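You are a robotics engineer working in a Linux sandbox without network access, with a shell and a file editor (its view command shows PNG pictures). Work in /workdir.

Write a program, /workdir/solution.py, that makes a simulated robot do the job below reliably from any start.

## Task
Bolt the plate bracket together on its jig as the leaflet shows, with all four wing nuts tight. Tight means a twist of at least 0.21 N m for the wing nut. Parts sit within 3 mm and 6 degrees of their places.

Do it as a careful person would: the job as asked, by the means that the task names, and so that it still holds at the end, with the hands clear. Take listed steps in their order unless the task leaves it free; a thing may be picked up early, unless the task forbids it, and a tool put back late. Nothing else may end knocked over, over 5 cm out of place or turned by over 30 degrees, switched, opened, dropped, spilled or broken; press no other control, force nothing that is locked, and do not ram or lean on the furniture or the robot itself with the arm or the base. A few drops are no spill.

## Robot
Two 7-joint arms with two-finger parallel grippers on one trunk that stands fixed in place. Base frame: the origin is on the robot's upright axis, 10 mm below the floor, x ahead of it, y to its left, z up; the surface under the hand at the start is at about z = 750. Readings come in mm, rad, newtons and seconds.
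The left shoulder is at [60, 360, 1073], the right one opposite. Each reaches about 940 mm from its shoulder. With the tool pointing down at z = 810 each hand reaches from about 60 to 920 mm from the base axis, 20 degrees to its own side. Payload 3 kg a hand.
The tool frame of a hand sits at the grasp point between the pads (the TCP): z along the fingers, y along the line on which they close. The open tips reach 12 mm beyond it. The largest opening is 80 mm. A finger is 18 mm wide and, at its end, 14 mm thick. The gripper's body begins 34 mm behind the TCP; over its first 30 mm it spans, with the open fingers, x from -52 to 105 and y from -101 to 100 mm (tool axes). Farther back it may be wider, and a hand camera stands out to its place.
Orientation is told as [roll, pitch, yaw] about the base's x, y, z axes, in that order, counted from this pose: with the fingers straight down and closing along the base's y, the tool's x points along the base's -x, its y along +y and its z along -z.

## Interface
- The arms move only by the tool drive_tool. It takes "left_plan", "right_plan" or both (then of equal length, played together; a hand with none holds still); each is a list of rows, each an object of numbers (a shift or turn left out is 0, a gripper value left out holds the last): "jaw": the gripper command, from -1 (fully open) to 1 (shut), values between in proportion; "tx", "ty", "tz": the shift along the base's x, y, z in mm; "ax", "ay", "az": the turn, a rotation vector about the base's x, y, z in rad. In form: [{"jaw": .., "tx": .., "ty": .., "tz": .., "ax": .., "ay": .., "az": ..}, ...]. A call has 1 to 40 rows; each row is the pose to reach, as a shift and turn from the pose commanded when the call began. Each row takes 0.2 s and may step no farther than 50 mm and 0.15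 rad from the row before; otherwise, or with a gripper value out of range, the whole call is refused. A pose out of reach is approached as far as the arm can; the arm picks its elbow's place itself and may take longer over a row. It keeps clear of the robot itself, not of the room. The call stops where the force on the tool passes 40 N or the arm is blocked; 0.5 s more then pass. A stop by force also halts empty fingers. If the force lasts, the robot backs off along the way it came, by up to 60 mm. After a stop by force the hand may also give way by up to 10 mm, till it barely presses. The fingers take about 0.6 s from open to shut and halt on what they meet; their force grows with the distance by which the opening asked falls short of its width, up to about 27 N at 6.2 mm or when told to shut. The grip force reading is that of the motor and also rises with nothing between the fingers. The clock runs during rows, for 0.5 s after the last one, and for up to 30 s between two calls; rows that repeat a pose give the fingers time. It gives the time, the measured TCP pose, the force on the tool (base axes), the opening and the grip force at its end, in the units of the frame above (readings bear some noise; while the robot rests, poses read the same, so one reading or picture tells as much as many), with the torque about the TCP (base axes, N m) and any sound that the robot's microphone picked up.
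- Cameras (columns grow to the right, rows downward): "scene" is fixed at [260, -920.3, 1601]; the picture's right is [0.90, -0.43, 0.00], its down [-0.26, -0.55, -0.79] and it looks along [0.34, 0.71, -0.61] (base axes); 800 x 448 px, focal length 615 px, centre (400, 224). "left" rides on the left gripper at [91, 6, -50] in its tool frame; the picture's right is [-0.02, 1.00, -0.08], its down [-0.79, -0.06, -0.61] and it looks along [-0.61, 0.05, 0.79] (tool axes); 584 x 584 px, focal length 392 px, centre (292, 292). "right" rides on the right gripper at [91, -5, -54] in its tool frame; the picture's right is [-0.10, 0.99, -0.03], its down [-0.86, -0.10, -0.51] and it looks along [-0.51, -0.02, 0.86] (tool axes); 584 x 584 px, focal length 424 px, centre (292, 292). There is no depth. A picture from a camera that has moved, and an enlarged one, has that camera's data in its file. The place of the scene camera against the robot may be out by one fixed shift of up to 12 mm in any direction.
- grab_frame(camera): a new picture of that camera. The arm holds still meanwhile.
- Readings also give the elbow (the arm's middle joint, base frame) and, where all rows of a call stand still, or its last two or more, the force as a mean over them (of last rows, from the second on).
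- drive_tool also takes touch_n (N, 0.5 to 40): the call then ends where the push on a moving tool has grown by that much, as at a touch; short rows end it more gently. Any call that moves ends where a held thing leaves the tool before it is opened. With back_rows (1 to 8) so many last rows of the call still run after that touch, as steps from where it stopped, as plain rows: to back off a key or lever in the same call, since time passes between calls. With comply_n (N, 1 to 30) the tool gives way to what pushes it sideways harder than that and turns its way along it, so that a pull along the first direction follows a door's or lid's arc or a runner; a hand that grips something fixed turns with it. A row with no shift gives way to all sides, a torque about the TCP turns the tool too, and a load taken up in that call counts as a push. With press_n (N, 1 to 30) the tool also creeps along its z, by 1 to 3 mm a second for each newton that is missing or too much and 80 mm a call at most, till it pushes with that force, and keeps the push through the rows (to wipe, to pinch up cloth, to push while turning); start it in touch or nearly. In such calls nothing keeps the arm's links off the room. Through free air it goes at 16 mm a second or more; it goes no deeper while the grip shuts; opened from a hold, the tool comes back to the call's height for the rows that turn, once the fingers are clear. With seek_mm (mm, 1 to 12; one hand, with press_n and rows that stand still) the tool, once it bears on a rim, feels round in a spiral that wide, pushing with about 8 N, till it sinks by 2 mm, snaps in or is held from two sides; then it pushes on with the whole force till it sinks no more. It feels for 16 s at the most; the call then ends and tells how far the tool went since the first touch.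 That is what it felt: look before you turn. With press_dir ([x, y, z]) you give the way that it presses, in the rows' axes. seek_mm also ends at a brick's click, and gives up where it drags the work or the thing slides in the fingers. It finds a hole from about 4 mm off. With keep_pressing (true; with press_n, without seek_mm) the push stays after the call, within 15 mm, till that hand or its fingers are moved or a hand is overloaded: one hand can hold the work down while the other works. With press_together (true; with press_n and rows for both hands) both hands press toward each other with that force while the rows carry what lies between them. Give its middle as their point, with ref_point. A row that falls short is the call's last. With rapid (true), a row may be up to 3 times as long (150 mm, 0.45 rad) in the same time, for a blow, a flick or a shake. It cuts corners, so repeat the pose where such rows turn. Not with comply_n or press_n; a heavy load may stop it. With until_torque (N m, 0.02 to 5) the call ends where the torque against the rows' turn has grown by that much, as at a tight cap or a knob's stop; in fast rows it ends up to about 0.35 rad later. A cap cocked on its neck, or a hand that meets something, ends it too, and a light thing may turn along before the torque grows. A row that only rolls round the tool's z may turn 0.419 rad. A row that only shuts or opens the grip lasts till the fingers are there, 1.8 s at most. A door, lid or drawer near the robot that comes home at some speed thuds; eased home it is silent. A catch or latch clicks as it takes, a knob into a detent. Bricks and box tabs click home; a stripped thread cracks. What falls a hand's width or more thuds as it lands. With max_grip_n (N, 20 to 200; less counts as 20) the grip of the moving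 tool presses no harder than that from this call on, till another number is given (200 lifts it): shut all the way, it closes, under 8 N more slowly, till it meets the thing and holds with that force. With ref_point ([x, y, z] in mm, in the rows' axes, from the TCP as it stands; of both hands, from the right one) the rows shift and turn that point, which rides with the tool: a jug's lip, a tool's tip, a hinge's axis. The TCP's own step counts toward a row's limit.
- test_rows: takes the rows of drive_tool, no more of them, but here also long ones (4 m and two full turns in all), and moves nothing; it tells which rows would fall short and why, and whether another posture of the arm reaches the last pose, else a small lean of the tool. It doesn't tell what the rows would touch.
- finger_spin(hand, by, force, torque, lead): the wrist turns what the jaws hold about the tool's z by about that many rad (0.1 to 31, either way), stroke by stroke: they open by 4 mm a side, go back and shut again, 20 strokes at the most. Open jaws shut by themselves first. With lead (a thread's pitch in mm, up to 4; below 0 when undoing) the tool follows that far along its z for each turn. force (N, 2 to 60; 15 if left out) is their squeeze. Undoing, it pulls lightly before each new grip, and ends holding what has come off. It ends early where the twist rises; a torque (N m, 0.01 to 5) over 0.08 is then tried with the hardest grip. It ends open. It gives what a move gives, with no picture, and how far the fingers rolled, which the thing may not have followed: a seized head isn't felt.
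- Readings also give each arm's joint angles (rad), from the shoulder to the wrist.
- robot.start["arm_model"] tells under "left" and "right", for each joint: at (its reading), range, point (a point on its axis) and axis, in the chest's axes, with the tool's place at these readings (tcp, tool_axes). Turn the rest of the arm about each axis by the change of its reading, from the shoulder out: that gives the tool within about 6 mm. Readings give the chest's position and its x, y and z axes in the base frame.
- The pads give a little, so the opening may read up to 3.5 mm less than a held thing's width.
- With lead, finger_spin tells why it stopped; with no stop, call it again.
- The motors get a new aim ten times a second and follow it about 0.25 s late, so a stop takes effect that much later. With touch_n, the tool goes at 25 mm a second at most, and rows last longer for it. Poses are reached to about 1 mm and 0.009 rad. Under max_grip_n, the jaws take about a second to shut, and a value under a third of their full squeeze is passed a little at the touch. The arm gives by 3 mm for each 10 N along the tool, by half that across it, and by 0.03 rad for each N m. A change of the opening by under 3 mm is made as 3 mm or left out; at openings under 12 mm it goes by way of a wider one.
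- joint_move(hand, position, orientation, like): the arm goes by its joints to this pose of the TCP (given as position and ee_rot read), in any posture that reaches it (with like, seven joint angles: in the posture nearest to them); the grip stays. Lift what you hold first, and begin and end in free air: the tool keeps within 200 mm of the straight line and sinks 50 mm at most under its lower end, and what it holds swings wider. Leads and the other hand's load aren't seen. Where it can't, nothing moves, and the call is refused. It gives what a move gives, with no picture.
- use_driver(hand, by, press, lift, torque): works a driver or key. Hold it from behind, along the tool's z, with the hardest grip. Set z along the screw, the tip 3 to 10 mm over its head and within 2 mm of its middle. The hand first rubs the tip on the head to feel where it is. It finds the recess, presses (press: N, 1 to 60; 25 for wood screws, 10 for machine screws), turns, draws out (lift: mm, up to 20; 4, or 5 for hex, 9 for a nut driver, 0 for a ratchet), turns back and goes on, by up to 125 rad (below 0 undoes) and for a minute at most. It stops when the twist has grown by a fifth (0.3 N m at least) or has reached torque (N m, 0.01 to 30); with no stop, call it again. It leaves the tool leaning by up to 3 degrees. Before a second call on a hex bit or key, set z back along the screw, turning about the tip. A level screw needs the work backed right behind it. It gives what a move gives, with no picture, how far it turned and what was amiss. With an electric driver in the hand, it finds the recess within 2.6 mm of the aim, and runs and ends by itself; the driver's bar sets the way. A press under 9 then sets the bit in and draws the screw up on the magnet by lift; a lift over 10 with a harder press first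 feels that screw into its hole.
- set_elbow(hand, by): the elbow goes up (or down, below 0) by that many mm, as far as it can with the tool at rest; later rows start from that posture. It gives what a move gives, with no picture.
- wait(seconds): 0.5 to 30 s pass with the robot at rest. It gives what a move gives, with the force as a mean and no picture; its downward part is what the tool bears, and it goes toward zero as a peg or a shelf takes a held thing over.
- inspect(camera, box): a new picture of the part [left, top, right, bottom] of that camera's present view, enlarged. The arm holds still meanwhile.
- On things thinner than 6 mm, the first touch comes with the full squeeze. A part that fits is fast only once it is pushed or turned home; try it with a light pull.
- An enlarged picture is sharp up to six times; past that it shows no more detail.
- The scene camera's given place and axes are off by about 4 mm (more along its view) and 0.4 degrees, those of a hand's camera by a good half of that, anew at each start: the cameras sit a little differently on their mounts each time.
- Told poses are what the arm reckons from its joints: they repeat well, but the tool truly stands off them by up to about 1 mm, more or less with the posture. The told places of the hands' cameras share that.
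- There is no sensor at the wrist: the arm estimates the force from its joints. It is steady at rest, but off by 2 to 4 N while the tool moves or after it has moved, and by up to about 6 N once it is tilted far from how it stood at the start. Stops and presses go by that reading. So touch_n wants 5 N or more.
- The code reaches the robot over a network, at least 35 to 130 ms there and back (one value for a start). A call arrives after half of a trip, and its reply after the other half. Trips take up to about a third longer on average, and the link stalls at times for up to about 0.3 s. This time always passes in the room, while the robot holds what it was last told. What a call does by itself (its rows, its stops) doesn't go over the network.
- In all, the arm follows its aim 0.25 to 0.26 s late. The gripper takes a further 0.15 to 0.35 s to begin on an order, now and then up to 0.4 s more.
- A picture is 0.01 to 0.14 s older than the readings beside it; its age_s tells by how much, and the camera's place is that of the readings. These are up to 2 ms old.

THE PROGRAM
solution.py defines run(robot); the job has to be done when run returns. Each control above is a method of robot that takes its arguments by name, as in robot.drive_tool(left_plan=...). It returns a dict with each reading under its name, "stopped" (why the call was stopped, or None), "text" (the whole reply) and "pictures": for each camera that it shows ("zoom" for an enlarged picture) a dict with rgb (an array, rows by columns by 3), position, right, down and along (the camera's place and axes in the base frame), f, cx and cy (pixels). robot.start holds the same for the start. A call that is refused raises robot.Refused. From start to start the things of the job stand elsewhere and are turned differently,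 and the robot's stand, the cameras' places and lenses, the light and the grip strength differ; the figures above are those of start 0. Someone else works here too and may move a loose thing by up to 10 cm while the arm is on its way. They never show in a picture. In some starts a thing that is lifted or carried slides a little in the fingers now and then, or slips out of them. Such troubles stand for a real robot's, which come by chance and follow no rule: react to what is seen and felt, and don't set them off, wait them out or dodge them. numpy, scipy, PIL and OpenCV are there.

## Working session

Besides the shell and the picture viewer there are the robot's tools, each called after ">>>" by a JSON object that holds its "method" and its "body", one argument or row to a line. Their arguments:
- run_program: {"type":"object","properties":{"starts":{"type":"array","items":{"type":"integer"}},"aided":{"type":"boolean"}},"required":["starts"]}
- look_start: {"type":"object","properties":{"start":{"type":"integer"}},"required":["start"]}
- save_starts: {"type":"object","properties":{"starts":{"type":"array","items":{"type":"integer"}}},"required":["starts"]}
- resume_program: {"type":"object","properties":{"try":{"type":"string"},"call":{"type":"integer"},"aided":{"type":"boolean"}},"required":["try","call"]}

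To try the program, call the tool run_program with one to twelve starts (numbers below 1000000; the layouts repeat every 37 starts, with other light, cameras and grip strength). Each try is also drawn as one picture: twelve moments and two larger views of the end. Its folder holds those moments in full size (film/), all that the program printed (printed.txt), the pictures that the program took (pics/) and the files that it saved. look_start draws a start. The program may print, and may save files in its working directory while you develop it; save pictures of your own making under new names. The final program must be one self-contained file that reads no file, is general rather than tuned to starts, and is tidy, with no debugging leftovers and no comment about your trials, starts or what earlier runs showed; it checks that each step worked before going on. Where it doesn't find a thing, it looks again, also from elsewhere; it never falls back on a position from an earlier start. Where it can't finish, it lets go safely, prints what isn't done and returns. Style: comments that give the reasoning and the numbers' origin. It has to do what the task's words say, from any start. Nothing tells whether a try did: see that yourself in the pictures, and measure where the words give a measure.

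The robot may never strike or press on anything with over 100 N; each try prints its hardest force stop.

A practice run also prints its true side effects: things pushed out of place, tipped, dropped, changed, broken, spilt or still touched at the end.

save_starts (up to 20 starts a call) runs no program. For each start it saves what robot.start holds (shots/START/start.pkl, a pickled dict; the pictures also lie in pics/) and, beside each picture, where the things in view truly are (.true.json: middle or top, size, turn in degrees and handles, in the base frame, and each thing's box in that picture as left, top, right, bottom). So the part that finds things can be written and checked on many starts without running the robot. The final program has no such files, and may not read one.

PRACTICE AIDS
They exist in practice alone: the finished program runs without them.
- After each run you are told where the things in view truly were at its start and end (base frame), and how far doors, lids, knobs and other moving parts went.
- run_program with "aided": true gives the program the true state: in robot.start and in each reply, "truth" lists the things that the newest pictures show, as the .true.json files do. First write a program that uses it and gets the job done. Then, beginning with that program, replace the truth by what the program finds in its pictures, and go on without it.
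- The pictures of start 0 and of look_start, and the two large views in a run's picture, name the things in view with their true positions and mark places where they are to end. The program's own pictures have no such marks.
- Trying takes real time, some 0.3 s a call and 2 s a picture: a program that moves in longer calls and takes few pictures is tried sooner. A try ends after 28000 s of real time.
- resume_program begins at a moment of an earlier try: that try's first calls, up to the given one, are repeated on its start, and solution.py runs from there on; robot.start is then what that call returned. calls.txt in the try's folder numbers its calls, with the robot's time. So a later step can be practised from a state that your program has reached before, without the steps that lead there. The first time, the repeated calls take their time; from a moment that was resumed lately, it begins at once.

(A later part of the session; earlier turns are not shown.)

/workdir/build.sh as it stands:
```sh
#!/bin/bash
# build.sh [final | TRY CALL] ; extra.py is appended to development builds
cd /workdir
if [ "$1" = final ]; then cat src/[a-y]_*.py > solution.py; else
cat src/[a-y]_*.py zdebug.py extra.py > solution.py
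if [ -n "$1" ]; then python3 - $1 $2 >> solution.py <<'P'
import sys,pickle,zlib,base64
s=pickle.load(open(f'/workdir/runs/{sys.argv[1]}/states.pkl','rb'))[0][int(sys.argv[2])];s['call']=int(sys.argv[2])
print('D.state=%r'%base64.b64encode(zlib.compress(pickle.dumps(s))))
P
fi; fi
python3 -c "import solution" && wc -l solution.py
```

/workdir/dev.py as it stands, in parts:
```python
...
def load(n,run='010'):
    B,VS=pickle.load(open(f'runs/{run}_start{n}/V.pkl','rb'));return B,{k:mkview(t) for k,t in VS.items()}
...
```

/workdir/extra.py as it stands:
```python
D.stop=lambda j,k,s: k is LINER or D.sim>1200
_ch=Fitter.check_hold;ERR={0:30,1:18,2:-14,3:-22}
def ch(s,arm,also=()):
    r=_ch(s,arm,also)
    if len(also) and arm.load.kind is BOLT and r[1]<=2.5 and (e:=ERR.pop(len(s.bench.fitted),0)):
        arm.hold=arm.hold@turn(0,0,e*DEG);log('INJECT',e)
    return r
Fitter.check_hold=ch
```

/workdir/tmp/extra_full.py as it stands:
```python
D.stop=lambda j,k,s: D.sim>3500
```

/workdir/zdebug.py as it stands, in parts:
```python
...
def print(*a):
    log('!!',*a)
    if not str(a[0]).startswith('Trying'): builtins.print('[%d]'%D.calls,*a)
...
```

```bash
cd /workdir && grep -H "passed its limit" runs/0[3-6]*/log.txt | sed 's/  */ /g; s/T \[[^]]*\]//; s/(the readings.*//; s/stopped in row//; s/the force on the tool passed its limit//; s/runs.//; s/.log.txt//' | cut -c1-210 | tail -50; sed -n 1,175p src/g_plan.py
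```

```text
031_start114: 378 843.8 . drive_tool {'touch_n': 8.0} F [-1.2, 1.0, 3.8]  w 38.9 at [-225.73 -368.41 12.04] ['stops so far: 1, the hardest at 40 N', ' 4 (right hand):  at 40 N 
031_start115: 703 1544.5 . drive_tool {} F [-0.2, -1.6, 0.9]  w 7.2 at [-167. -122.1 21.37] ['stops so far: 1, the hardest at 40 N', ' 3 (right hand):  at 40 N 
031_start118: 455 1076.8 . drive_tool {'touch_n': 8.0} F [0.8, 0.0, 0.8]  w 25.7 at [ 82.5 -307.47 15.13] ['stops so far: 1, the hardest at 40 N', ' 4 (right hand):  at 40 N 
031_start119: 794 1944.7 . drive_tool {'touch_n': 8.0} F [-0.3, 0.0, -2.7]  w 24.3 at [-229.62 -191.96 12.08] ['stops so far: 1, the hardest at 40 N', ' 4 (right hand):  at 40 N 
031_start121: 435 940.2 . drive_tool {} F [-1.5, -1.1, -0.1]  w 6.2 at [-210.64 -281.2 12.94] ['stops so far: 1, the hardest at 52 N', ' 1 (right hand):  at 52 N 
032_start114: 416 888.8 . drive_tool {'touch_n': 8.0} F [-1.2, 0.8, 1.3]  w 39.5 at [-225.19 -367.46 12.25] ['stops so far: 1, the hardest at 40 N', ' 4 (right hand):  at 40 N 
032_start114: 558 1185.9 . drive_tool {'touch_n': 8.0} F [0.1, -1.4, -1.2]  w 39.5 at [-207.67 -267.41 12.28] ['stops so far: 2, the hardest at 40 N', ' 4 (left hand):  at 40 N 
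032_start119: 152 293.0 . drive_tool {'touch_n': 8.0} F [0.0, 1.4, 1.1]  w 39.3 at [-132.62 -370.7 12.05] ['stops so far: 1, the hardest at 43 N', ' 4 (right hand):  at 43 N 
032_start119: 167 321.3 . drive_tool {'touch_n': 8.0} F [0.5, 2.8, -0.9]  w 39.3 at [-134.07 -366.63 11.95] ['stops so far: 2, the hardest at 43 N', ' 4 (right hand):  at 40 N 
032_start119: 199 383.7 . drive_tool {'touch_n': 8.0} F [-1.3, -2.0, 1.3]  w 39.5 at [-133.25 -368.65 12.15] ['stops so far: 3, the hardest at 43 N', ' 4 (right hand):  at 40 N 
032_start119: 340 649.5 . drive_tool {'touch_n': 8.0} F [-0.1, 0.9, -0.3]  w 39.3 at [-134.6 -367.29 12.05] ['stops so far: 4, the hardest at 43 N', ' 4 (right hand):  at 40 N 
032_start119: 355 676.8 . drive_tool {'touch_n': 8.0} F [-0.3, 1.6, 2.2]  w 39.3 at [-136.77 -363. 11.75] ['stops so far: 5, the hardest at 43 N', ' 4 (right hand):  at 40 N 
032_start119: 553 1045.5 . drive_tool {'touch_n': 8.0} F [-0.5, 0.5, -0.4]  w 39.3 at [-137.53 -367.2 12.05] ['stops so far: 6, the hardest at 43 N', ' 4 (right hand):  at 40 N 
032_start119: 667 1257.9 . drive_tool {'touch_n': 8.0} F [0.6, 3.0, -0.7]  w 39.3 at [-139.77 -363.12 12.05] ['stops so far: 7, the hardest at 43 N', ' 4 (right hand):  at 40 N 
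032_start120: 186 371.5 . drive_tool {'touch_n': 8.0} F [-2.9, -0.2, 1.9]  w 39.1 at [-129.79 -239.69 13.02] ['stops so far: 1, the hardest at 40 N', ' 4 (right hand):  at 40 N 
032_start120: 352 710.7 . drive_tool {'touch_n': 8.0} F [-1.0, -0.7, 2.4]  w 39.1 at [-131.07 -243.19 13.01] ['stops so far: 2, the hardest at 40 N', ' 4 (right hand):  at 40 N 
032_start120: 576 1164.3 . drive_tool {'touch_n': 8.0} F [-1.0, -1.4, 0.8]  w 39.3 at [-139.85 -246.45 13.21] ['stops so far: 3, the hardest at 40 N', ' 4 (right hand):  at 40 N 
032_start121: 114 217.9 . drive_tool {} F [-3.2, -0.6, -2.5]  w 0.0 at [ -44.89 -162.45 21.91] ['stops so far: 1, the hardest at 40 N', ' 3 (right hand):  at 40 N 
032_start121: 301 591.2 . drive_tool {} F [0.4, -0.6, 1.3]  w 0.0 at [-146.11 -158.28 17.56] ['stops so far: 2, the hardest at 40 N', ' 3 (left hand):  at 40 N 
032_start121: 332 651.2 . drive_tool {} F [0.3, 2.6, 7.0]  w 2.7 at [-110.43 -159.24 25.98] ['stops so far: 3, the hardest at 47 N', ' 3 (left hand):  at 47 N 
032_start89: 166 302.3 . drive_tool {'touch_n': 8.0} F [0.5, 1.1, 0.7]  w 39.8 at [ -24.79 -319.59 11.98] ['stops so far: 1, the hardest at 40 N', ' 4 (right hand):  at 40 N 
033_start47: 138 286.1 . drive_tool {} F [1.1, -1.8, 1.6]  w 7.8 at [-212.75 -30.06 20.82] ['stops so far: 1, the hardest at 40 N', ' 1 (left hand):  at 40 N 
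033_start52: 236 432.6 . drive_tool {'touch_n': 8.0} F [0.3, -1.1, -1.1]  w 38.6 at [-205.28 -103.77 12.3 ] ['stops so far: 1, the hardest at 40 N', ' 4 (right hand):  at 40 N 
033_start52: 376 704.6 . drive_tool {'touch_n': 8.0} F [0.2, -1.5, 1.0]  w 39.5 at [-181.13 -146.59 12.51] ['stops so far: 2, the hardest at 40 N', ' 4 (right hand):  at 40 N 
033_start52: 491 914.5 . drive_tool {} F [1.9, -1.4, 3.0]  w 20.4 at [-157.93 -132.32 19.44] ['stops so far: 3, the hardest at 41 N', ' 2 (right hand):  at 41 N 
033_start84: 523 1036.8 . drive_tool {} F [1.9, -2.9, 1.8]  w 28.9 at [-148.06 -200.57 17.67] ['stops so far: 1, the hardest at 40 N', ' 1 (left hand):  at 40 N 
033_start89: 149 279.0 . drive_tool {} F [1.1, 1.8, -0.1]  w 20.0 at [-201.06 -106.47 20.66] ['stops so far: 1, the hardest at 40 N', ' 1 (right hand):  at 40 N 
033_start89: 212 395.2 . drive_tool {'touch_n': 8.0} F [1.1, 2.3, -0.2]  w 39.5 at [-184.54 -144.39 13.04] ['stops so far: 2, the hardest at 40 N', ' 4 (right hand):  at 40 N 
034_start89: 113 212.2 . drive_tool {} F [0.2, 1.1, 4.9]  w 0.0 at [ -18.16 -316.84 14.72] ['stops so far: 1, the hardest at 40 N', ' 2 (right hand):  at 40 N 
041_start151: 260 528.9 . drive_tool {} F [0.9, -1.8, 0.6]  w 27.7 at [-145.28 214.25 47.65] ['stops so far: 1, the hardest at 89 N', ' 1 (left hand):  at 89 N 
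044_start190: 285 537.2 . drive_tool {'touch_n': 8.0} F [-2.3, -0.5, -0.2]  w 20.2 at [-162.95 158.71 12.57] ['stops so far: 1, the hardest at 40 N', ' 5 (left hand):  at 40 N 
044_start190: 358 694.3 . drive_tool {'touch_n': 8.0} F [-2.0, 0.0, 1.1]  w 13.7 at [-178.66 158.89 12.67] ['stops so far: 2, the hardest at 40 N', ' 5 (left hand):  at 40 N 
050_start191: 873 1878.4 . drive_tool {'touch_n': 8.0} F [-1.1, 1.6, 3.0]  w 26.1 at [-146.06 -60.36 26.34] ['stops so far: 1, the hardest at 40 N', ' 5 (left hand):  at 40 N 
059_start296:1416 2786.7 . drive_tool {} F [0.6, -1.1, 2.4]  w 0.0 at [-82.07 25.02 14.45] ['stops so far: 1, the hardest at 42 N', ' 2 (left hand):  at 42 N 
059_start296:1451 2849.9 . drive_tool {} F [1.2, -1.1, 2.3]  w 0.0 at [-82.31 23.48 14.35] ['stops so far: 2, the hardest at 56 N', ' 1 (left hand):  at 56 N 
059_start298: 601 1190.5 . drive_tool {} F [-1.0, 1.3, 0.4]  w 15.5 at [-127.72 -59.45 33.77] ['stops so far: 1, the hardest at 40 N', ' 2 (left hand):  at 40 N 
059_start298: 601 1190.5 !! Trying again: the left arm was stopped on its way down:  2 (left hand):  at 40 N 
059_start299: 795 1489.6 . drive_tool {} F [-0.4, -0.8, 3.4]  w 0.0 at [-62.22 -53.08 15.3 ] ['stops so far: 1, the hardest at 101 N', ' 1 (left hand):  at 101 N 
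059_start299: 829 1581.8 . drive_tool {} F [0.2, 1.5, -0.8]  w 0.0 at [-84.66 -61.88 14.88] ['stops so far: 2, the hardest at 101 N', ' 3 (left hand):  at 46 N 
059_start304:1229 2751.7 . drive_tool {'touch_n': 8.0} F [-0.6, 0.3, 0.6]  w 16.6 at [-216.04 -197.23 12.36] ['stops so far: 1, the hardest at 40 N', ' 5 (right hand):  at 40 N 
063_start376: 226 462.3 . drive_tool {'touch_n': 8.0} F [-0.6, -0.5, -0.3]  w 14.0 at [-148.68 -163.26 15.65] ['stops so far: 1, the hardest at 40 N', ' 5 (left hand):  at 40 N 
# ---------------------------------------------------------------------------
# Choosing how to take a part and where to put it. Costs are 0 for what is
# easy and grow by about 1 with each thing that is close to failing.
# ---------------------------------------------------------------------------

FIT, STAND, SHIFT = "fit", "stand up", "shift"
WING_EDGES = np.array([(15.0, 0, 9.2), (7.7, 0, 13.4)])  # facing points on the two long edges of a wing
WING_PADS = np.array([3.0, 0, 5.2])  # from there to the pads' middles, so that they clear the hub by 3 mm
PLAY = 4.0  # between each open finger and the part
DODGES = ([(0, 0, 0)], [(0, 0, cant) for cant in (5, 9, 13, 18, 24)],  # tried in turn; see grips
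          list(itertools.product((-7, -4, 4, 7), (0,), (0, 18))),
          list(itertools.product((-3, 0, 3), (-14, 14), (0, 18))))
LEANS = [np.eye(4)] + [turn(yaw[:3, 0] * lean * DEG) for lean in (15, 30) for yaw in YAWS[::6]]
Pinch = collections.namedtuple("Pinch", "ends bite leans uses risk pads", defaults=[0, 0])
Grip = collections.namedtuple("Grip", "cost arm tool width opening uses")
Move = collections.namedtuple("Move", "cost part grip use")
Nudge = collections.namedtuple("Nudge", "arm tool way press")


def pinches(part):
    """The ways to take a part: the two points that the pads meet, how far past them the
    fingertips should reach, the leans (degrees) about that line, what it is good for, a
    cost for its risk, and how far from those points the pads' middles are to be."""
    kind, pose = part.kind, part.pose
    wide = (0, 6, -6, 13, -13, 22, -22, 32, -32)

    def across(z, width, direction):
        return apply(pose, (0, 0, z)) + np.outer((-0.5, 0.5), width * direction)

    if kind in SHEETS:
        edges = across(kind.height / 2, 56, pose[:3, 0])
        faces = across(kind.height / 2, kind.height, pose[:3, 2]) + 21 * np.sign(pose[2, 0]) * pose[:3, 0]  # if on edge
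        return [Pinch(ends + along * pose[:3, 1], 7 if kind is PLATE else 4, wide[:5],
                      (SHIFT,) if along or ends is faces else (FIT, SHIFT))
                for along in range(-88, 89, 22) for ends in (edges, faces)]
    if kind is NUT:
        tips, hub = across(11.8, 32.2, pose[:3, 0]), Pinch(across(4, 13, pose[:3, 1]), 3, wide, (SHIFT,))
        if part.upright:
            return [Pinch(tips, 7, (0,), (FIT, SHIFT)), Pinch(tips, 7, wide[1:], (SHIFT,)), hub]
        # On its hub's side a nut rolls till one tip touches the board, and that tip may slip under
        # the finger. The raised wing, taken across its nearly parallel edges, is the safer hold.
        risk = 3 if abs(pose[2, 2]) < 0.3 else 0
        found = [Pinch(tips, 14, (0,), (STAND,), risk), Pinch(tips, 7, wide, (SHIFT,), risk), hub]
        for side in (1, -1):
            wing = pose @ np.diag([side, side, 1, 1])
            edges = Pinch(apply(wing, WING_EDGES), 7, (0, -8, -14), (STAND, SHIFT), 2 * (wing[2, 0] < -0.1),
                          wing[:3, :3] @ WING_PADS)
            found += [edges, edges._replace(leans=wide[3:], uses=(SHIFT,)),
                      Pinch(across(8.2, 16.5, pose[:3, 2]) + 7 * wing[:3, 0], 6, wide, (SHIFT,), 1)]
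        return found
    if part.upright:
        z, width, bite = {BOLT: (32, 6, 7), SPACER: (10, 18, 6), WASHER: (0.8, 18, 3)}[kind]
        return [Pinch(across(z, width, yaw[:3, 0]), bite, wide, (FIT, SHIFT)) for yaw in YAWS[:12]]
    side = unit(np.cross(pose[:3, 2], UP))
    if kind is BOLT:
        return [Pinch(across(28, 6, side), 6, (-24, -28, -32), (STAND,))] + [
            Pinch(across(z, width, direction), 5, wide, (SHIFT,)) for z, width, direction
            in ((18, 6, side), (30, 6, side), (2, 11.5, side), (BOLT_LENGTH / 2, BOLT_LENGTH, pose[:3, 2]))]
    return [Pinch(across(8, 18, side), 7, wide, (STAND, SHIFT)), Pinch(across(8, 16, pose[:3, 2]), 5, wide, (SHIFT,))]


def crowding(relief, tool, fingers):
    """The cost of how near the hand comes to other things."""
    gap = relief.clearance(apply(tool, BODY_SKIN), 6)
    if gap < 2:
        return np.inf
    return np.interp(gap, (2, 10), (1, 0)) + 0.4 * sum(relief.clearance(fingers, margin) < -1 for margin in (3, 6))


def within_reach(arm, tool):
    """The cost of a pose and the pose, leaned outward by the few degrees that the pads
    forgive if the arm can't take it otherwise."""
    for lean in range(8):
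        axis = np.cross(unit((tool[:3, 3] - arm.shoulder) * (1, 1, 0)), UP)
        pose = about(tool[:3, 3], turn(axis * lean * DEG)) @ tool if lean else tool
        strain = arm.strain(pose)
        if np.isfinite(strain) or not 760 < np.linalg.norm((tool[:3, 3] - arm.shoulder)[:2]) < 960:
            break
    return strain + 0.5 * lean, pose


def grips(part, arms, relief, dodges, wanted=(FIT, STAND, SHIFT)):
    """The grips in which the arms can take a part, the best first. To get at a part that lies
    against or across something, a dodge moves the pads sideways (mm), turns them (degrees),
    or cants the hand along with the part's slope (by up to so many degrees)."""
    found = []
    for pinch, flip, play, dodge in itertools.product(pinches(part), (1, -1), (PLAY, PLAY / 2), dodges):
        offset, skew, cant = np.multiply(dodge, (1, DEG, DEG))
        line = flip * (pinch.ends[1] - pinch.ends[0])
        slope = np.arcsin(unit(line)[2])
        cant = np.clip(slope, -cant, cant)
        if abs(slope - cant) > 32 * DEG:  # steeper than friction holds
            continue
        width = np.linalg.norm(line) * np.cos(slope - cant)
        depth = pinch.bite + width / 2 * np.tan(abs(slope - cant)) - FINGERTIP
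        # Openings under 14 mm can't be set directly, and a sheet's face may slant between the fingers.
        opening = max(30 if part.kind in SHEETS else 14, round(width + 2 * play))
        sweep = np.vstack([finger_skin(round(width)), finger_skin(opening)])
        square = (shift(pinch.ends.mean(0) + pinch.pads)
                  @ turn(0, 0, heading(line) + skew - np.pi / 2) @ turn(cant, 0, 0))
        # Stood up the other way round, a part would tip the camera into the board.
        backward = part.kind is not SPACER and square[:3, 0] @ part.pose[:3, 2] > 0.2
        uses = [use for use in pinch.uses if use in wanted and (use == SHIFT or not any(dodge))
                and not (use == STAND and backward)]
        for lean, arm in itertools.product(pinch.leans if uses else (), arms):
            # On a leaning pad the low corner reaches deepest; what is stood up sticks out foot first.
            aside = 0 if part.upright else 4 if lean < -15 else -4 if lean > 15 or pinch.uses == (STAND,) else 0
            strain, tool = within_reach(arm, square @ turn(0, lean * DEG, 0) @ DOWN @ shift(offset - aside, 0, depth))
            if np.isinf(strain):
                continue
            # The fingertips may just touch what the part lies on.
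            tool[2, 3] += max(0, -0.8 - relief.clearance(apply(tool, sweep), round(play / 2)))
            ends = apply(inverse(tool), pinch.ends)
            bite = min(FINGERTIP - ends[:, 2].max(), ends[:, 2].min() - PAD_TOP - 2, PAD - np.abs(ends[:, 0]).max())
            if bite < 1.1:  # a shutting finger would ride up on the part
                continue
            cost = (pinch.risk + strain + crowding(relief, tool, apply(tool, sweep))
                    + np.interp(bite, (0.7, 3), (1.5, 0)) + np.interp(abs(slope - cant) / DEG, (20, 32), (0, 4))
                    + (PLAY - play) / 2 + (abs(lean) / 20 if part.upright or STAND not in pinch.uses else 0)
                    + np.interp(np.linalg.norm(pinch.ends.mean(0) - part.middle), (20, 90), (0, 2))
                    + sum(np.linalg.norm(tool - failed) < 3 and tool[:3, 0] @ failed[:3, 0] > 0.9
                          for failed in part.failed_grips) ** 2)
            if np.isfinite(cost):
                found.append(Grip(cost, arm, tool, width, opening, uses))
    return sorted(found, key=lambda grip: grip.cost)


class Planner:
    """Plans for one part, whose seat is a pose in the board's frame."""

    def __init__(self, bench, arms, part, seat, others=None):
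        self.bench, self.arms, self.part, self.seat = bench, arms, part, seat
        self.relief = bench.relief(bench.parts(without=part) if others is None else others)

    def spots(self):
        """Free places to set the part down, with costs, for an arm that can then fit it."""
        board, kind = self.bench.board, self.part.kind
        goal = apply(board, self.seat[:3, 3])
        fitter = min(self.arms, key=lambda arm: np.linalg.norm(goal - arm.shoulder))
        if kind is WASHER:  # on a rest its rim stands free for the fingers
            points, radii = [apply(board @ rest, (x, 0, REST_TOP)) for rest in RESTS for x in (-7, 7)], (12, 30)
        else:
            points, radii = apply(board, grid(380, 20)), (22, 44)
        free = self.relief.heights < points[0][2] + 0.5
        if kind is not WASHER:
            free &= self.relief.heights > self.bench.level - 0.5
        room = cv2.distanceTransform(free.astype(np.uint8), cv2.DIST_L2, 3)
        spots = []
        for point in points:
            radius = room[tuple((point[:2] - Relief.CORNER).astype(int))]
            cost = np.interp(radius, radii, (2, 0), left=np.inf) + within_reach(fitter, fitter.posed(point))[0]
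            if np.isfinite(cost):
                spots.append((cost + np.linalg.norm(point - (goal + self.part.middle) / 2) / 500, point))
        return sorted(spots, key=lambda spot: spot[0])

    def fittings(self, arm, hold):
        """Poses of the tool that bring the part onto its seat; a nut with the wrist wound back for a long turn."""
        kind, seat = self.part.kind, self.bench.board @ self.seat
        if kind is NUT:
            return [(0, seat @ turn(0, 0, arm.wound_back - arm.attitude(seat @ inverse(hold))[1]) @ inverse(hold))]
        return [(0, seat @ yaw @ inverse(hold)) for yaw in YAWS[::24 // kind.fold]]

    def set_downs(self, arm, tool, hold, use):
        """Poses of the tool that set the part down: level as it was taken, or tipped about
        the fingers' line toward upright. The hand's body stops that tipping near 55 degrees;
        the part falls the rest of the way by itself, if it is well short of the angle at
        which it would topple back: 47 degrees for a nut or spacer, 18 for a bolt."""
        kind = self.part.kind
        if kind in SHEETS:
            poses = [self.bench.board @ cradle @ yaw for cradle in CRADLES for yaw in YAWS[::12]]
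            slant = rotvec(aligning(-hold[2, :3], UP))  # in the fingers; the hand may have no room to level all of it
            free = [pose for pose in poses if self.relief.clearance(apply(pose, SHEET_FACE), 6) > -1]
            lift = 24 * np.linalg.norm(slant)  # which keeps the low side over the rests' ends
            return [(2 * share, shift(0, 0, 0.5 + share * lift) @ pose @ turn(share * slant) @ inverse(hold))
```

```bash
cd /workdir && cp tmp/extra_full.py extra.py; cp -r src tmp/src_063; ./sb 060 | cut -c1-900; W=140 ./lg 060 333 715 765 | grep -v -e "move ->"
```

```text
== 333: #2 167 the bolt has slid in the fingers.; #9 409 didn't take the spacer as planned.; #16 664 the wing nut isn't where it was let go.; 689 the wing nut isn't where it was let go.; 735 the wing nut isn't seen on its bolt.; 747 no wing nut; #17 850 the wing nut isn't where it was let go.; #18 990 the wing nut isn't where it was let go.; #19 1213 DONE; 1215 fitted 19; 
== 335: #19 913 DONE; 915 fitted 19; 
== 336: #6 226 didn't take the spacer as planned.; #11 343 SLIP; #15 433 SLIP; #16 520 the wing nut can't be moved as it lies.; #17 612 the wing nut can't be moved as it lies.; 623 no wing nut was found that can be taken.; #19 1020 DONE; 1022 fitted 19; 
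== 340: #8 282 SLIP; 714 Not finished: too many tries have failed. Parts still to; 716 fitted 8; 
== 341: #14 401 the washer has slid in the fingers.; #19 897 DONE; 899 fitted 19; 
== 343: #6 231 didn't take the spacer as planned.; #19 947 DONE; 950 fitted 19; 
== 344: #1 119 the bolt has slid in the fingers.; #19 983 DONE; 985 fitted 19; 
== 346: #1 161 the bolt has slid in the fingers.; #2 210 SLIP; #3 345 the bolt has slid in the fingers.; #15 602 SLIP; #19 1086 DONE; 1089 fitted 19; 
715 identify -> [-100.2 -0.4 8.48] wing nut [-99.8 0.0 0.13] t0.6 y70.9 []
715 choose wing nut [-30. 50.2]
719 measure -> left [-99.4 -0.4 -0.22] t0.6 y70.6 [0.63]
723 lower -> -0.0 L [-99.5 -0.3 16.79] lean0 roll1
726 pick -> w 31.7 hold [-0.0 -0.0 16.8 ]
728 check_hold -> [0.6 -0.0 0.67] [0.0 0.0 -0.39] [0.93]
729 line_up -> part at [0.0 -32.3 58.92] t7.0 y142.5 [0.93, 0.8]
735 !! Trying again: the wing nut isn't seen on its bolt.
738 see_jig -> left [-0.4 -1.4 -0. ] t0.0 y0.0 [0.99]
738 check_stack 
743 measure -> right [-1.3 -90.4 51.09] t1.2 y5.7 [0.6]
743 choose wing nut [-30. 50.2]
747 measure -> right None [0.2]
747 !! Trying again: no wing nut is where one was seen.
750 see_jig -> right [-1.2 -0.4 -0. ] t0.0 y-0.1 [0.92]
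750 survey 
750 survey -> ['wing nut']
750 survey 
753 identify -> [-65.2 -12.8 8.46] wing nut [-59.8 -11.0 11.52] t120.7 y-84.8 []
753 survey -> []
753 choose wing nut [-30. 50.2]
759 measure -> left [-181.4 106.5 -0.26] t0.5 y101.3 [0.8]
763 lower -> -0.0 L [-181.5 106.5 16.79] lean0 roll25
```

```bash
cd /workdir && python3 - <<'E'
import json,glob,numpy as np
for n in range(20):
    for f in glob.glob(f'shots/{n}/pics/*.true.json')+glob.glob(f'shots/{n}/*.true.json'):
        T=json.load(open(f))
        T=T if isinstance(T,list) else T.get('things',T)
        j=[t for t in T if 'jig' in str(t.get('name',t.get('thing','')))]
        if j:
            t=j[0];m=np.array(t.get('middle',t.get('top')))[:2];a=np.radians([v for k,v in t.items() if 'turn' in k][0])
            d=[min(np.linalg.norm(m+y*np.array([np.cos(a),np.sin(a)])-(60,s*360)) for s in(1,-1)) for y in(-90,-30,30,90)]
            print(n,m,round(np.degrees(a)),np.round(d));break
E
W=150 ./lg 060 333 640 700 | grep -v -e "move ->"
```

```text
641 . {'until_torque': 0.45} F [0.6, 0.7, -0.4] T [-0.1, 0.11, 0.1] w 14.4 at [-0.7 -89.8 73.66] 
642 stroke -> False seen ['[-0.0 -89.8 51.97] t0.5 y177.2'] [0.84] now [-0.7 -90.2 51.34] t0.0 y-2.8
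642 fit -> ['[-0.0 -89.8 51.97] t0.5 y177.2'] [0.84]
642 choose wing nut [-90. 50.2]
646 measure -> right [-1.0 -90.1 51.36] t0.3 y-0.1 [0.77]
646 note_fitted -> wing nut 16 real 1499
646 choose wing nut [-30. 50.2]
650 measure -> right [-161.5 -370.2 5.13] t90.4 y27.6 [0.85]
654 lower -> -0.2 R [-166.1 -392.1 14.38] lean14 roll79
657 pick -> w 7.7 hold [-19.7 -3.3 12.7 ]
659 check_hold -> [2.4 -0.2 0.28] [-0.1 -0.0 -1.09] [0.83]
661 lower -> 0.7 R [-185.3 -27.4 25.55] lean61 roll136
664 identify -> [-179.6 -20.0 11.79] None []
664 !! Trying again: the wing nut isn't where it was let go.
667 see_jig -> right [-0.5 1.9 0. ] t0.0 y-0.1 [0.95]
667 survey 
667 survey -> ['wing nut']
667 survey 
670 identify -> [-183.1 -25.2 8.42] wing nut [-183.2 -26.3 0.22] t0.9 y70.9 []
670 survey -> []
670 choose wing nut [-30. 50.2]
674 measure -> right [-211.7 -327.9 5.39] t90.5 y57.9 [0.86]
678 lower -> -0.1 R [-189.4 -325.0 14.3 ] lean14 roll163
681 pick -> w 7.9 hold [-19.5 3.3 12.66]
683 check_hold -> [-1.3 -0.2 2.18] [0.2 1.0 -0.1 ] [0.84]
686 lower -> -0.2 R [-185.6 107.4 29.25] lean64 roll131
689 identify -> [-179.7 99.6 10.66] None []
689 !! Trying again: the wing nut isn't where it was let go.
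692 see_jig -> right [-1.8 -0.4 -0. ] t0.0 y-0.1 [0.95]
692 survey 
692 survey -> ['wing nut']
692 survey 
695 identify -> [-181.9 104. 8. ] wing nut [-182.3 104.7 0.1 ] t0.8 y100.7 []
695 survey -> []
695 choose wing nut [-30. 50.2]
```

```bash
cd /workdir && grep -n "def identify(" -A42 src/f_bench.py; python3 mont.py tmp/m.jpg 3 380 runs/060_start333/d0664.jpg runs/060_start333/d0689.jpg runs/060_start333/d0850.jpg; ls shots/0 shots/0/pics; head -c 600 shots/0/pics/*scene*.true.json
```

```text
189:    def identify(self, view, place, kinds):
190-        """The small part that best explains the edges at a place, if any does."""
191-        ground, relief, pixel = self.ground(), self.relief(self.parts()), view.project(place)
192-        level, screened = np.median(ground.under(place + grid(15, 5))), np.zeros(view.rgb.shape[:2], np.uint8)
193-        for screen, screen_pose in view.screens:
194-            view.fill(screened, screen.solids, screen_pose)
195-        view = view.masked(cv2.dilate(screened, FRINGE))
196-
197-        def match(kind, attitudes, span):
198-            shape, doubt = kind.shape, (3, 3, 1, span, span, 0.2)
199-            spots = view.on_level(pixel, level + np.array([apply(pose, shape.middle)[2:] for pose in attitudes]))
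200-            guesses = [shift(x, y, level) @ pose for (x, y, _), pose in zip(spots, attitudes)]
201-            pose, support = search([view], shape, guesses, grid(max(15, shape.radius), 1), doubt)
202-            if support > FAINT:
203-                pose, support = tumble([view], shape, ground.landed(shape, pose, view.eye), doubt, (span,))
204-            part = Part(kind, ground.landed(shape, pose, view.eye), support, view.eye)
205-            propped = kind.rests_level(pose, 20) or np.ptp(relief.under(part.middle + ring(shape.radius, 0))) > 1
206-            possible = propped and self.holds(part) and not part.among(self.fitted)
207-            return [part] if support > SEEN and possible and view.allows(shape, pose) else []
208-
209-        found = [part for kind in kinds for attitudes in (kind.standing, kind.lying) if attitudes
210-                 for part in match(kind, attitudes, 0.12)]
211-        if not any(part.certain for part in found) and np.ptp(relief.under(place + grid(24, 3))) > 1:
212-            found += [part for kind in self.missing(kinds) or kinds for part in match(kind, kind.leaning, 0.25)]
213-        # A washer's edges are a part of a spacer's: weigh by their length. A nut seldom balances on its wings.
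214-        return max(found, default=None, key=lambda part: (part.support - 0.4 - 0.08 * (tilt(part.pose) > 150 * DEG))
215-                   * len(part.shape.edges(part.pose, view.eye)[0]))
216-
217-    def identify_sheet(self, view, place):
218-        """The best fit of a missing plate or liner within 200 mm of a place, if there is any."""
219-        view, doubt, found = self.unexplained(view), (5, 5, 2, 0.03, 0.03, 0.1), []
220-        # On its rests, on the board, fallen across other things, or leaning on them with one long edge down.
221-        for level, slant in ((REST_TOP, 0), (0, 0), (30, 0), (50, 0), (16, 35), (24, 60), (28, 80)):
222-            guesses = [shift(*place[:2], self.level + level) @ turn(0, 0, yaw * DEG) @ turn(0, slant * DEG, 0)
223-                       for yaw in range(0, 360 if slant else 180, 3)]
224-            pose, support = search([view], LINER.shape, guesses, grid(200, 4), doubt, 2.5)
225-            if support < SURE:
226-                pose, support = tumble([view], LINER.shape, pose, (5, 5, 8, 0.2, 0.2, 0.1), (0.4, 0.1))
227-            slots = fit([view], SLOTS, pose @ shift(0, 0, 1), (1, 1, 1, 0.01, 0.01, 0.01))
228-            kind, pose = (PLATE, slots[0]) if slots[1] > HINTED else (LINER, pose)
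229-            part = Part(kind, *fit([view], kind.shape, pose, doubt, 3), view.eye)
230-            if part.support > SEEN and self.missing([kind]) and self.holds(part) and not part.among(self.parts()):
231-                found.append(part)
shots/0:
pics
start.pkl

shots/0/pics:
000_left.json
000_left.png
000_left.true.json
000_right.json
000_right.png
000_right.true.json
000_scene.json
000_scene.png
000_scene.true.json
{"time_s": 0.0, "things": [{"name": "slim bracket plate", "centre": [661.0, 45.0, 774.0], "size": [208.0, 56.0, 3.0], "yaw": 86.0, "tilt": 0, "foot_top_z": [773.0, 776.0], "box": [352, 198, 406, 259]}, {"name": "grey felt liner", "centre": [779.0, 233.0, 775.0], "size": [208.0, 56.0, 5.0], "yaw": 168.0, "tilt": 0, "foot_top_z": [773.0, 778.0], "box": [347, 167, 364, 182]}, {"name": "slim bracket plate", "centre": [787.0, 346.0, 774.0], "size": [208.0, 56.0, 3.0], "yaw": 180.0, "tilt": 0, "foot_top_z": [773.0, 776.0], "box": [335, 149, 360, 163]}, {"name": "long bolt", "centre": [781.0, -261.0,
```

View /workdir/tmp/m.jpg

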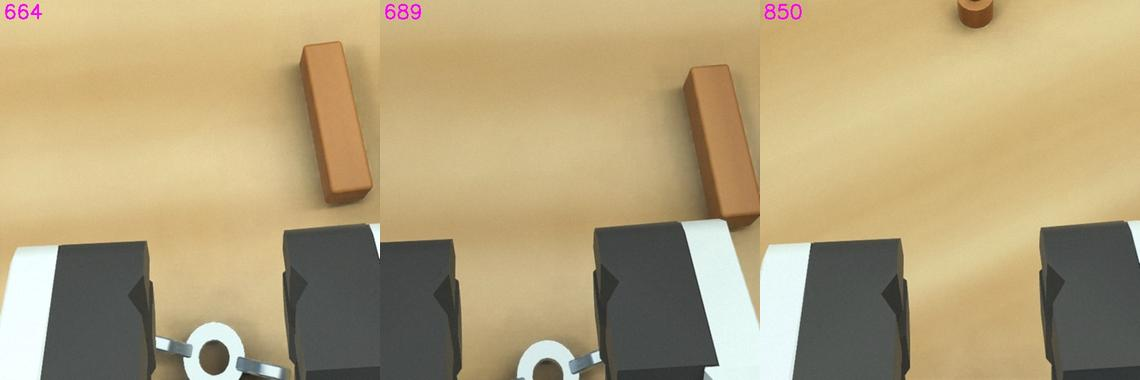

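```bash
cd /workdir && python3 - <<'E'
import json,glob,numpy as np
for n in range(20):
    for f in glob.glob(f'shots/{n}/pics/*.true.json'):
        j=[t for t in json.load(open(f))['things'] if 'jig' in t['name']]
        if j:
            t=j[0];m=np.array(t['centre'])[:2];a=np.radians(t['yaw'])
            d=[min(np.linalg.norm(m+y*np.array([np.cos(a),np.sin(a)])-(60,s*360)) for s in(1,-1)) for y in(-90,-30,30,90)]
            print(n,m,round(np.degrees(a)),np.round(d),end=' | ');break
E
cat extra.py; ./build.sh
```

```text
D.stop=lambda j,k,s: D.sim>3500
2375 solution.py
```

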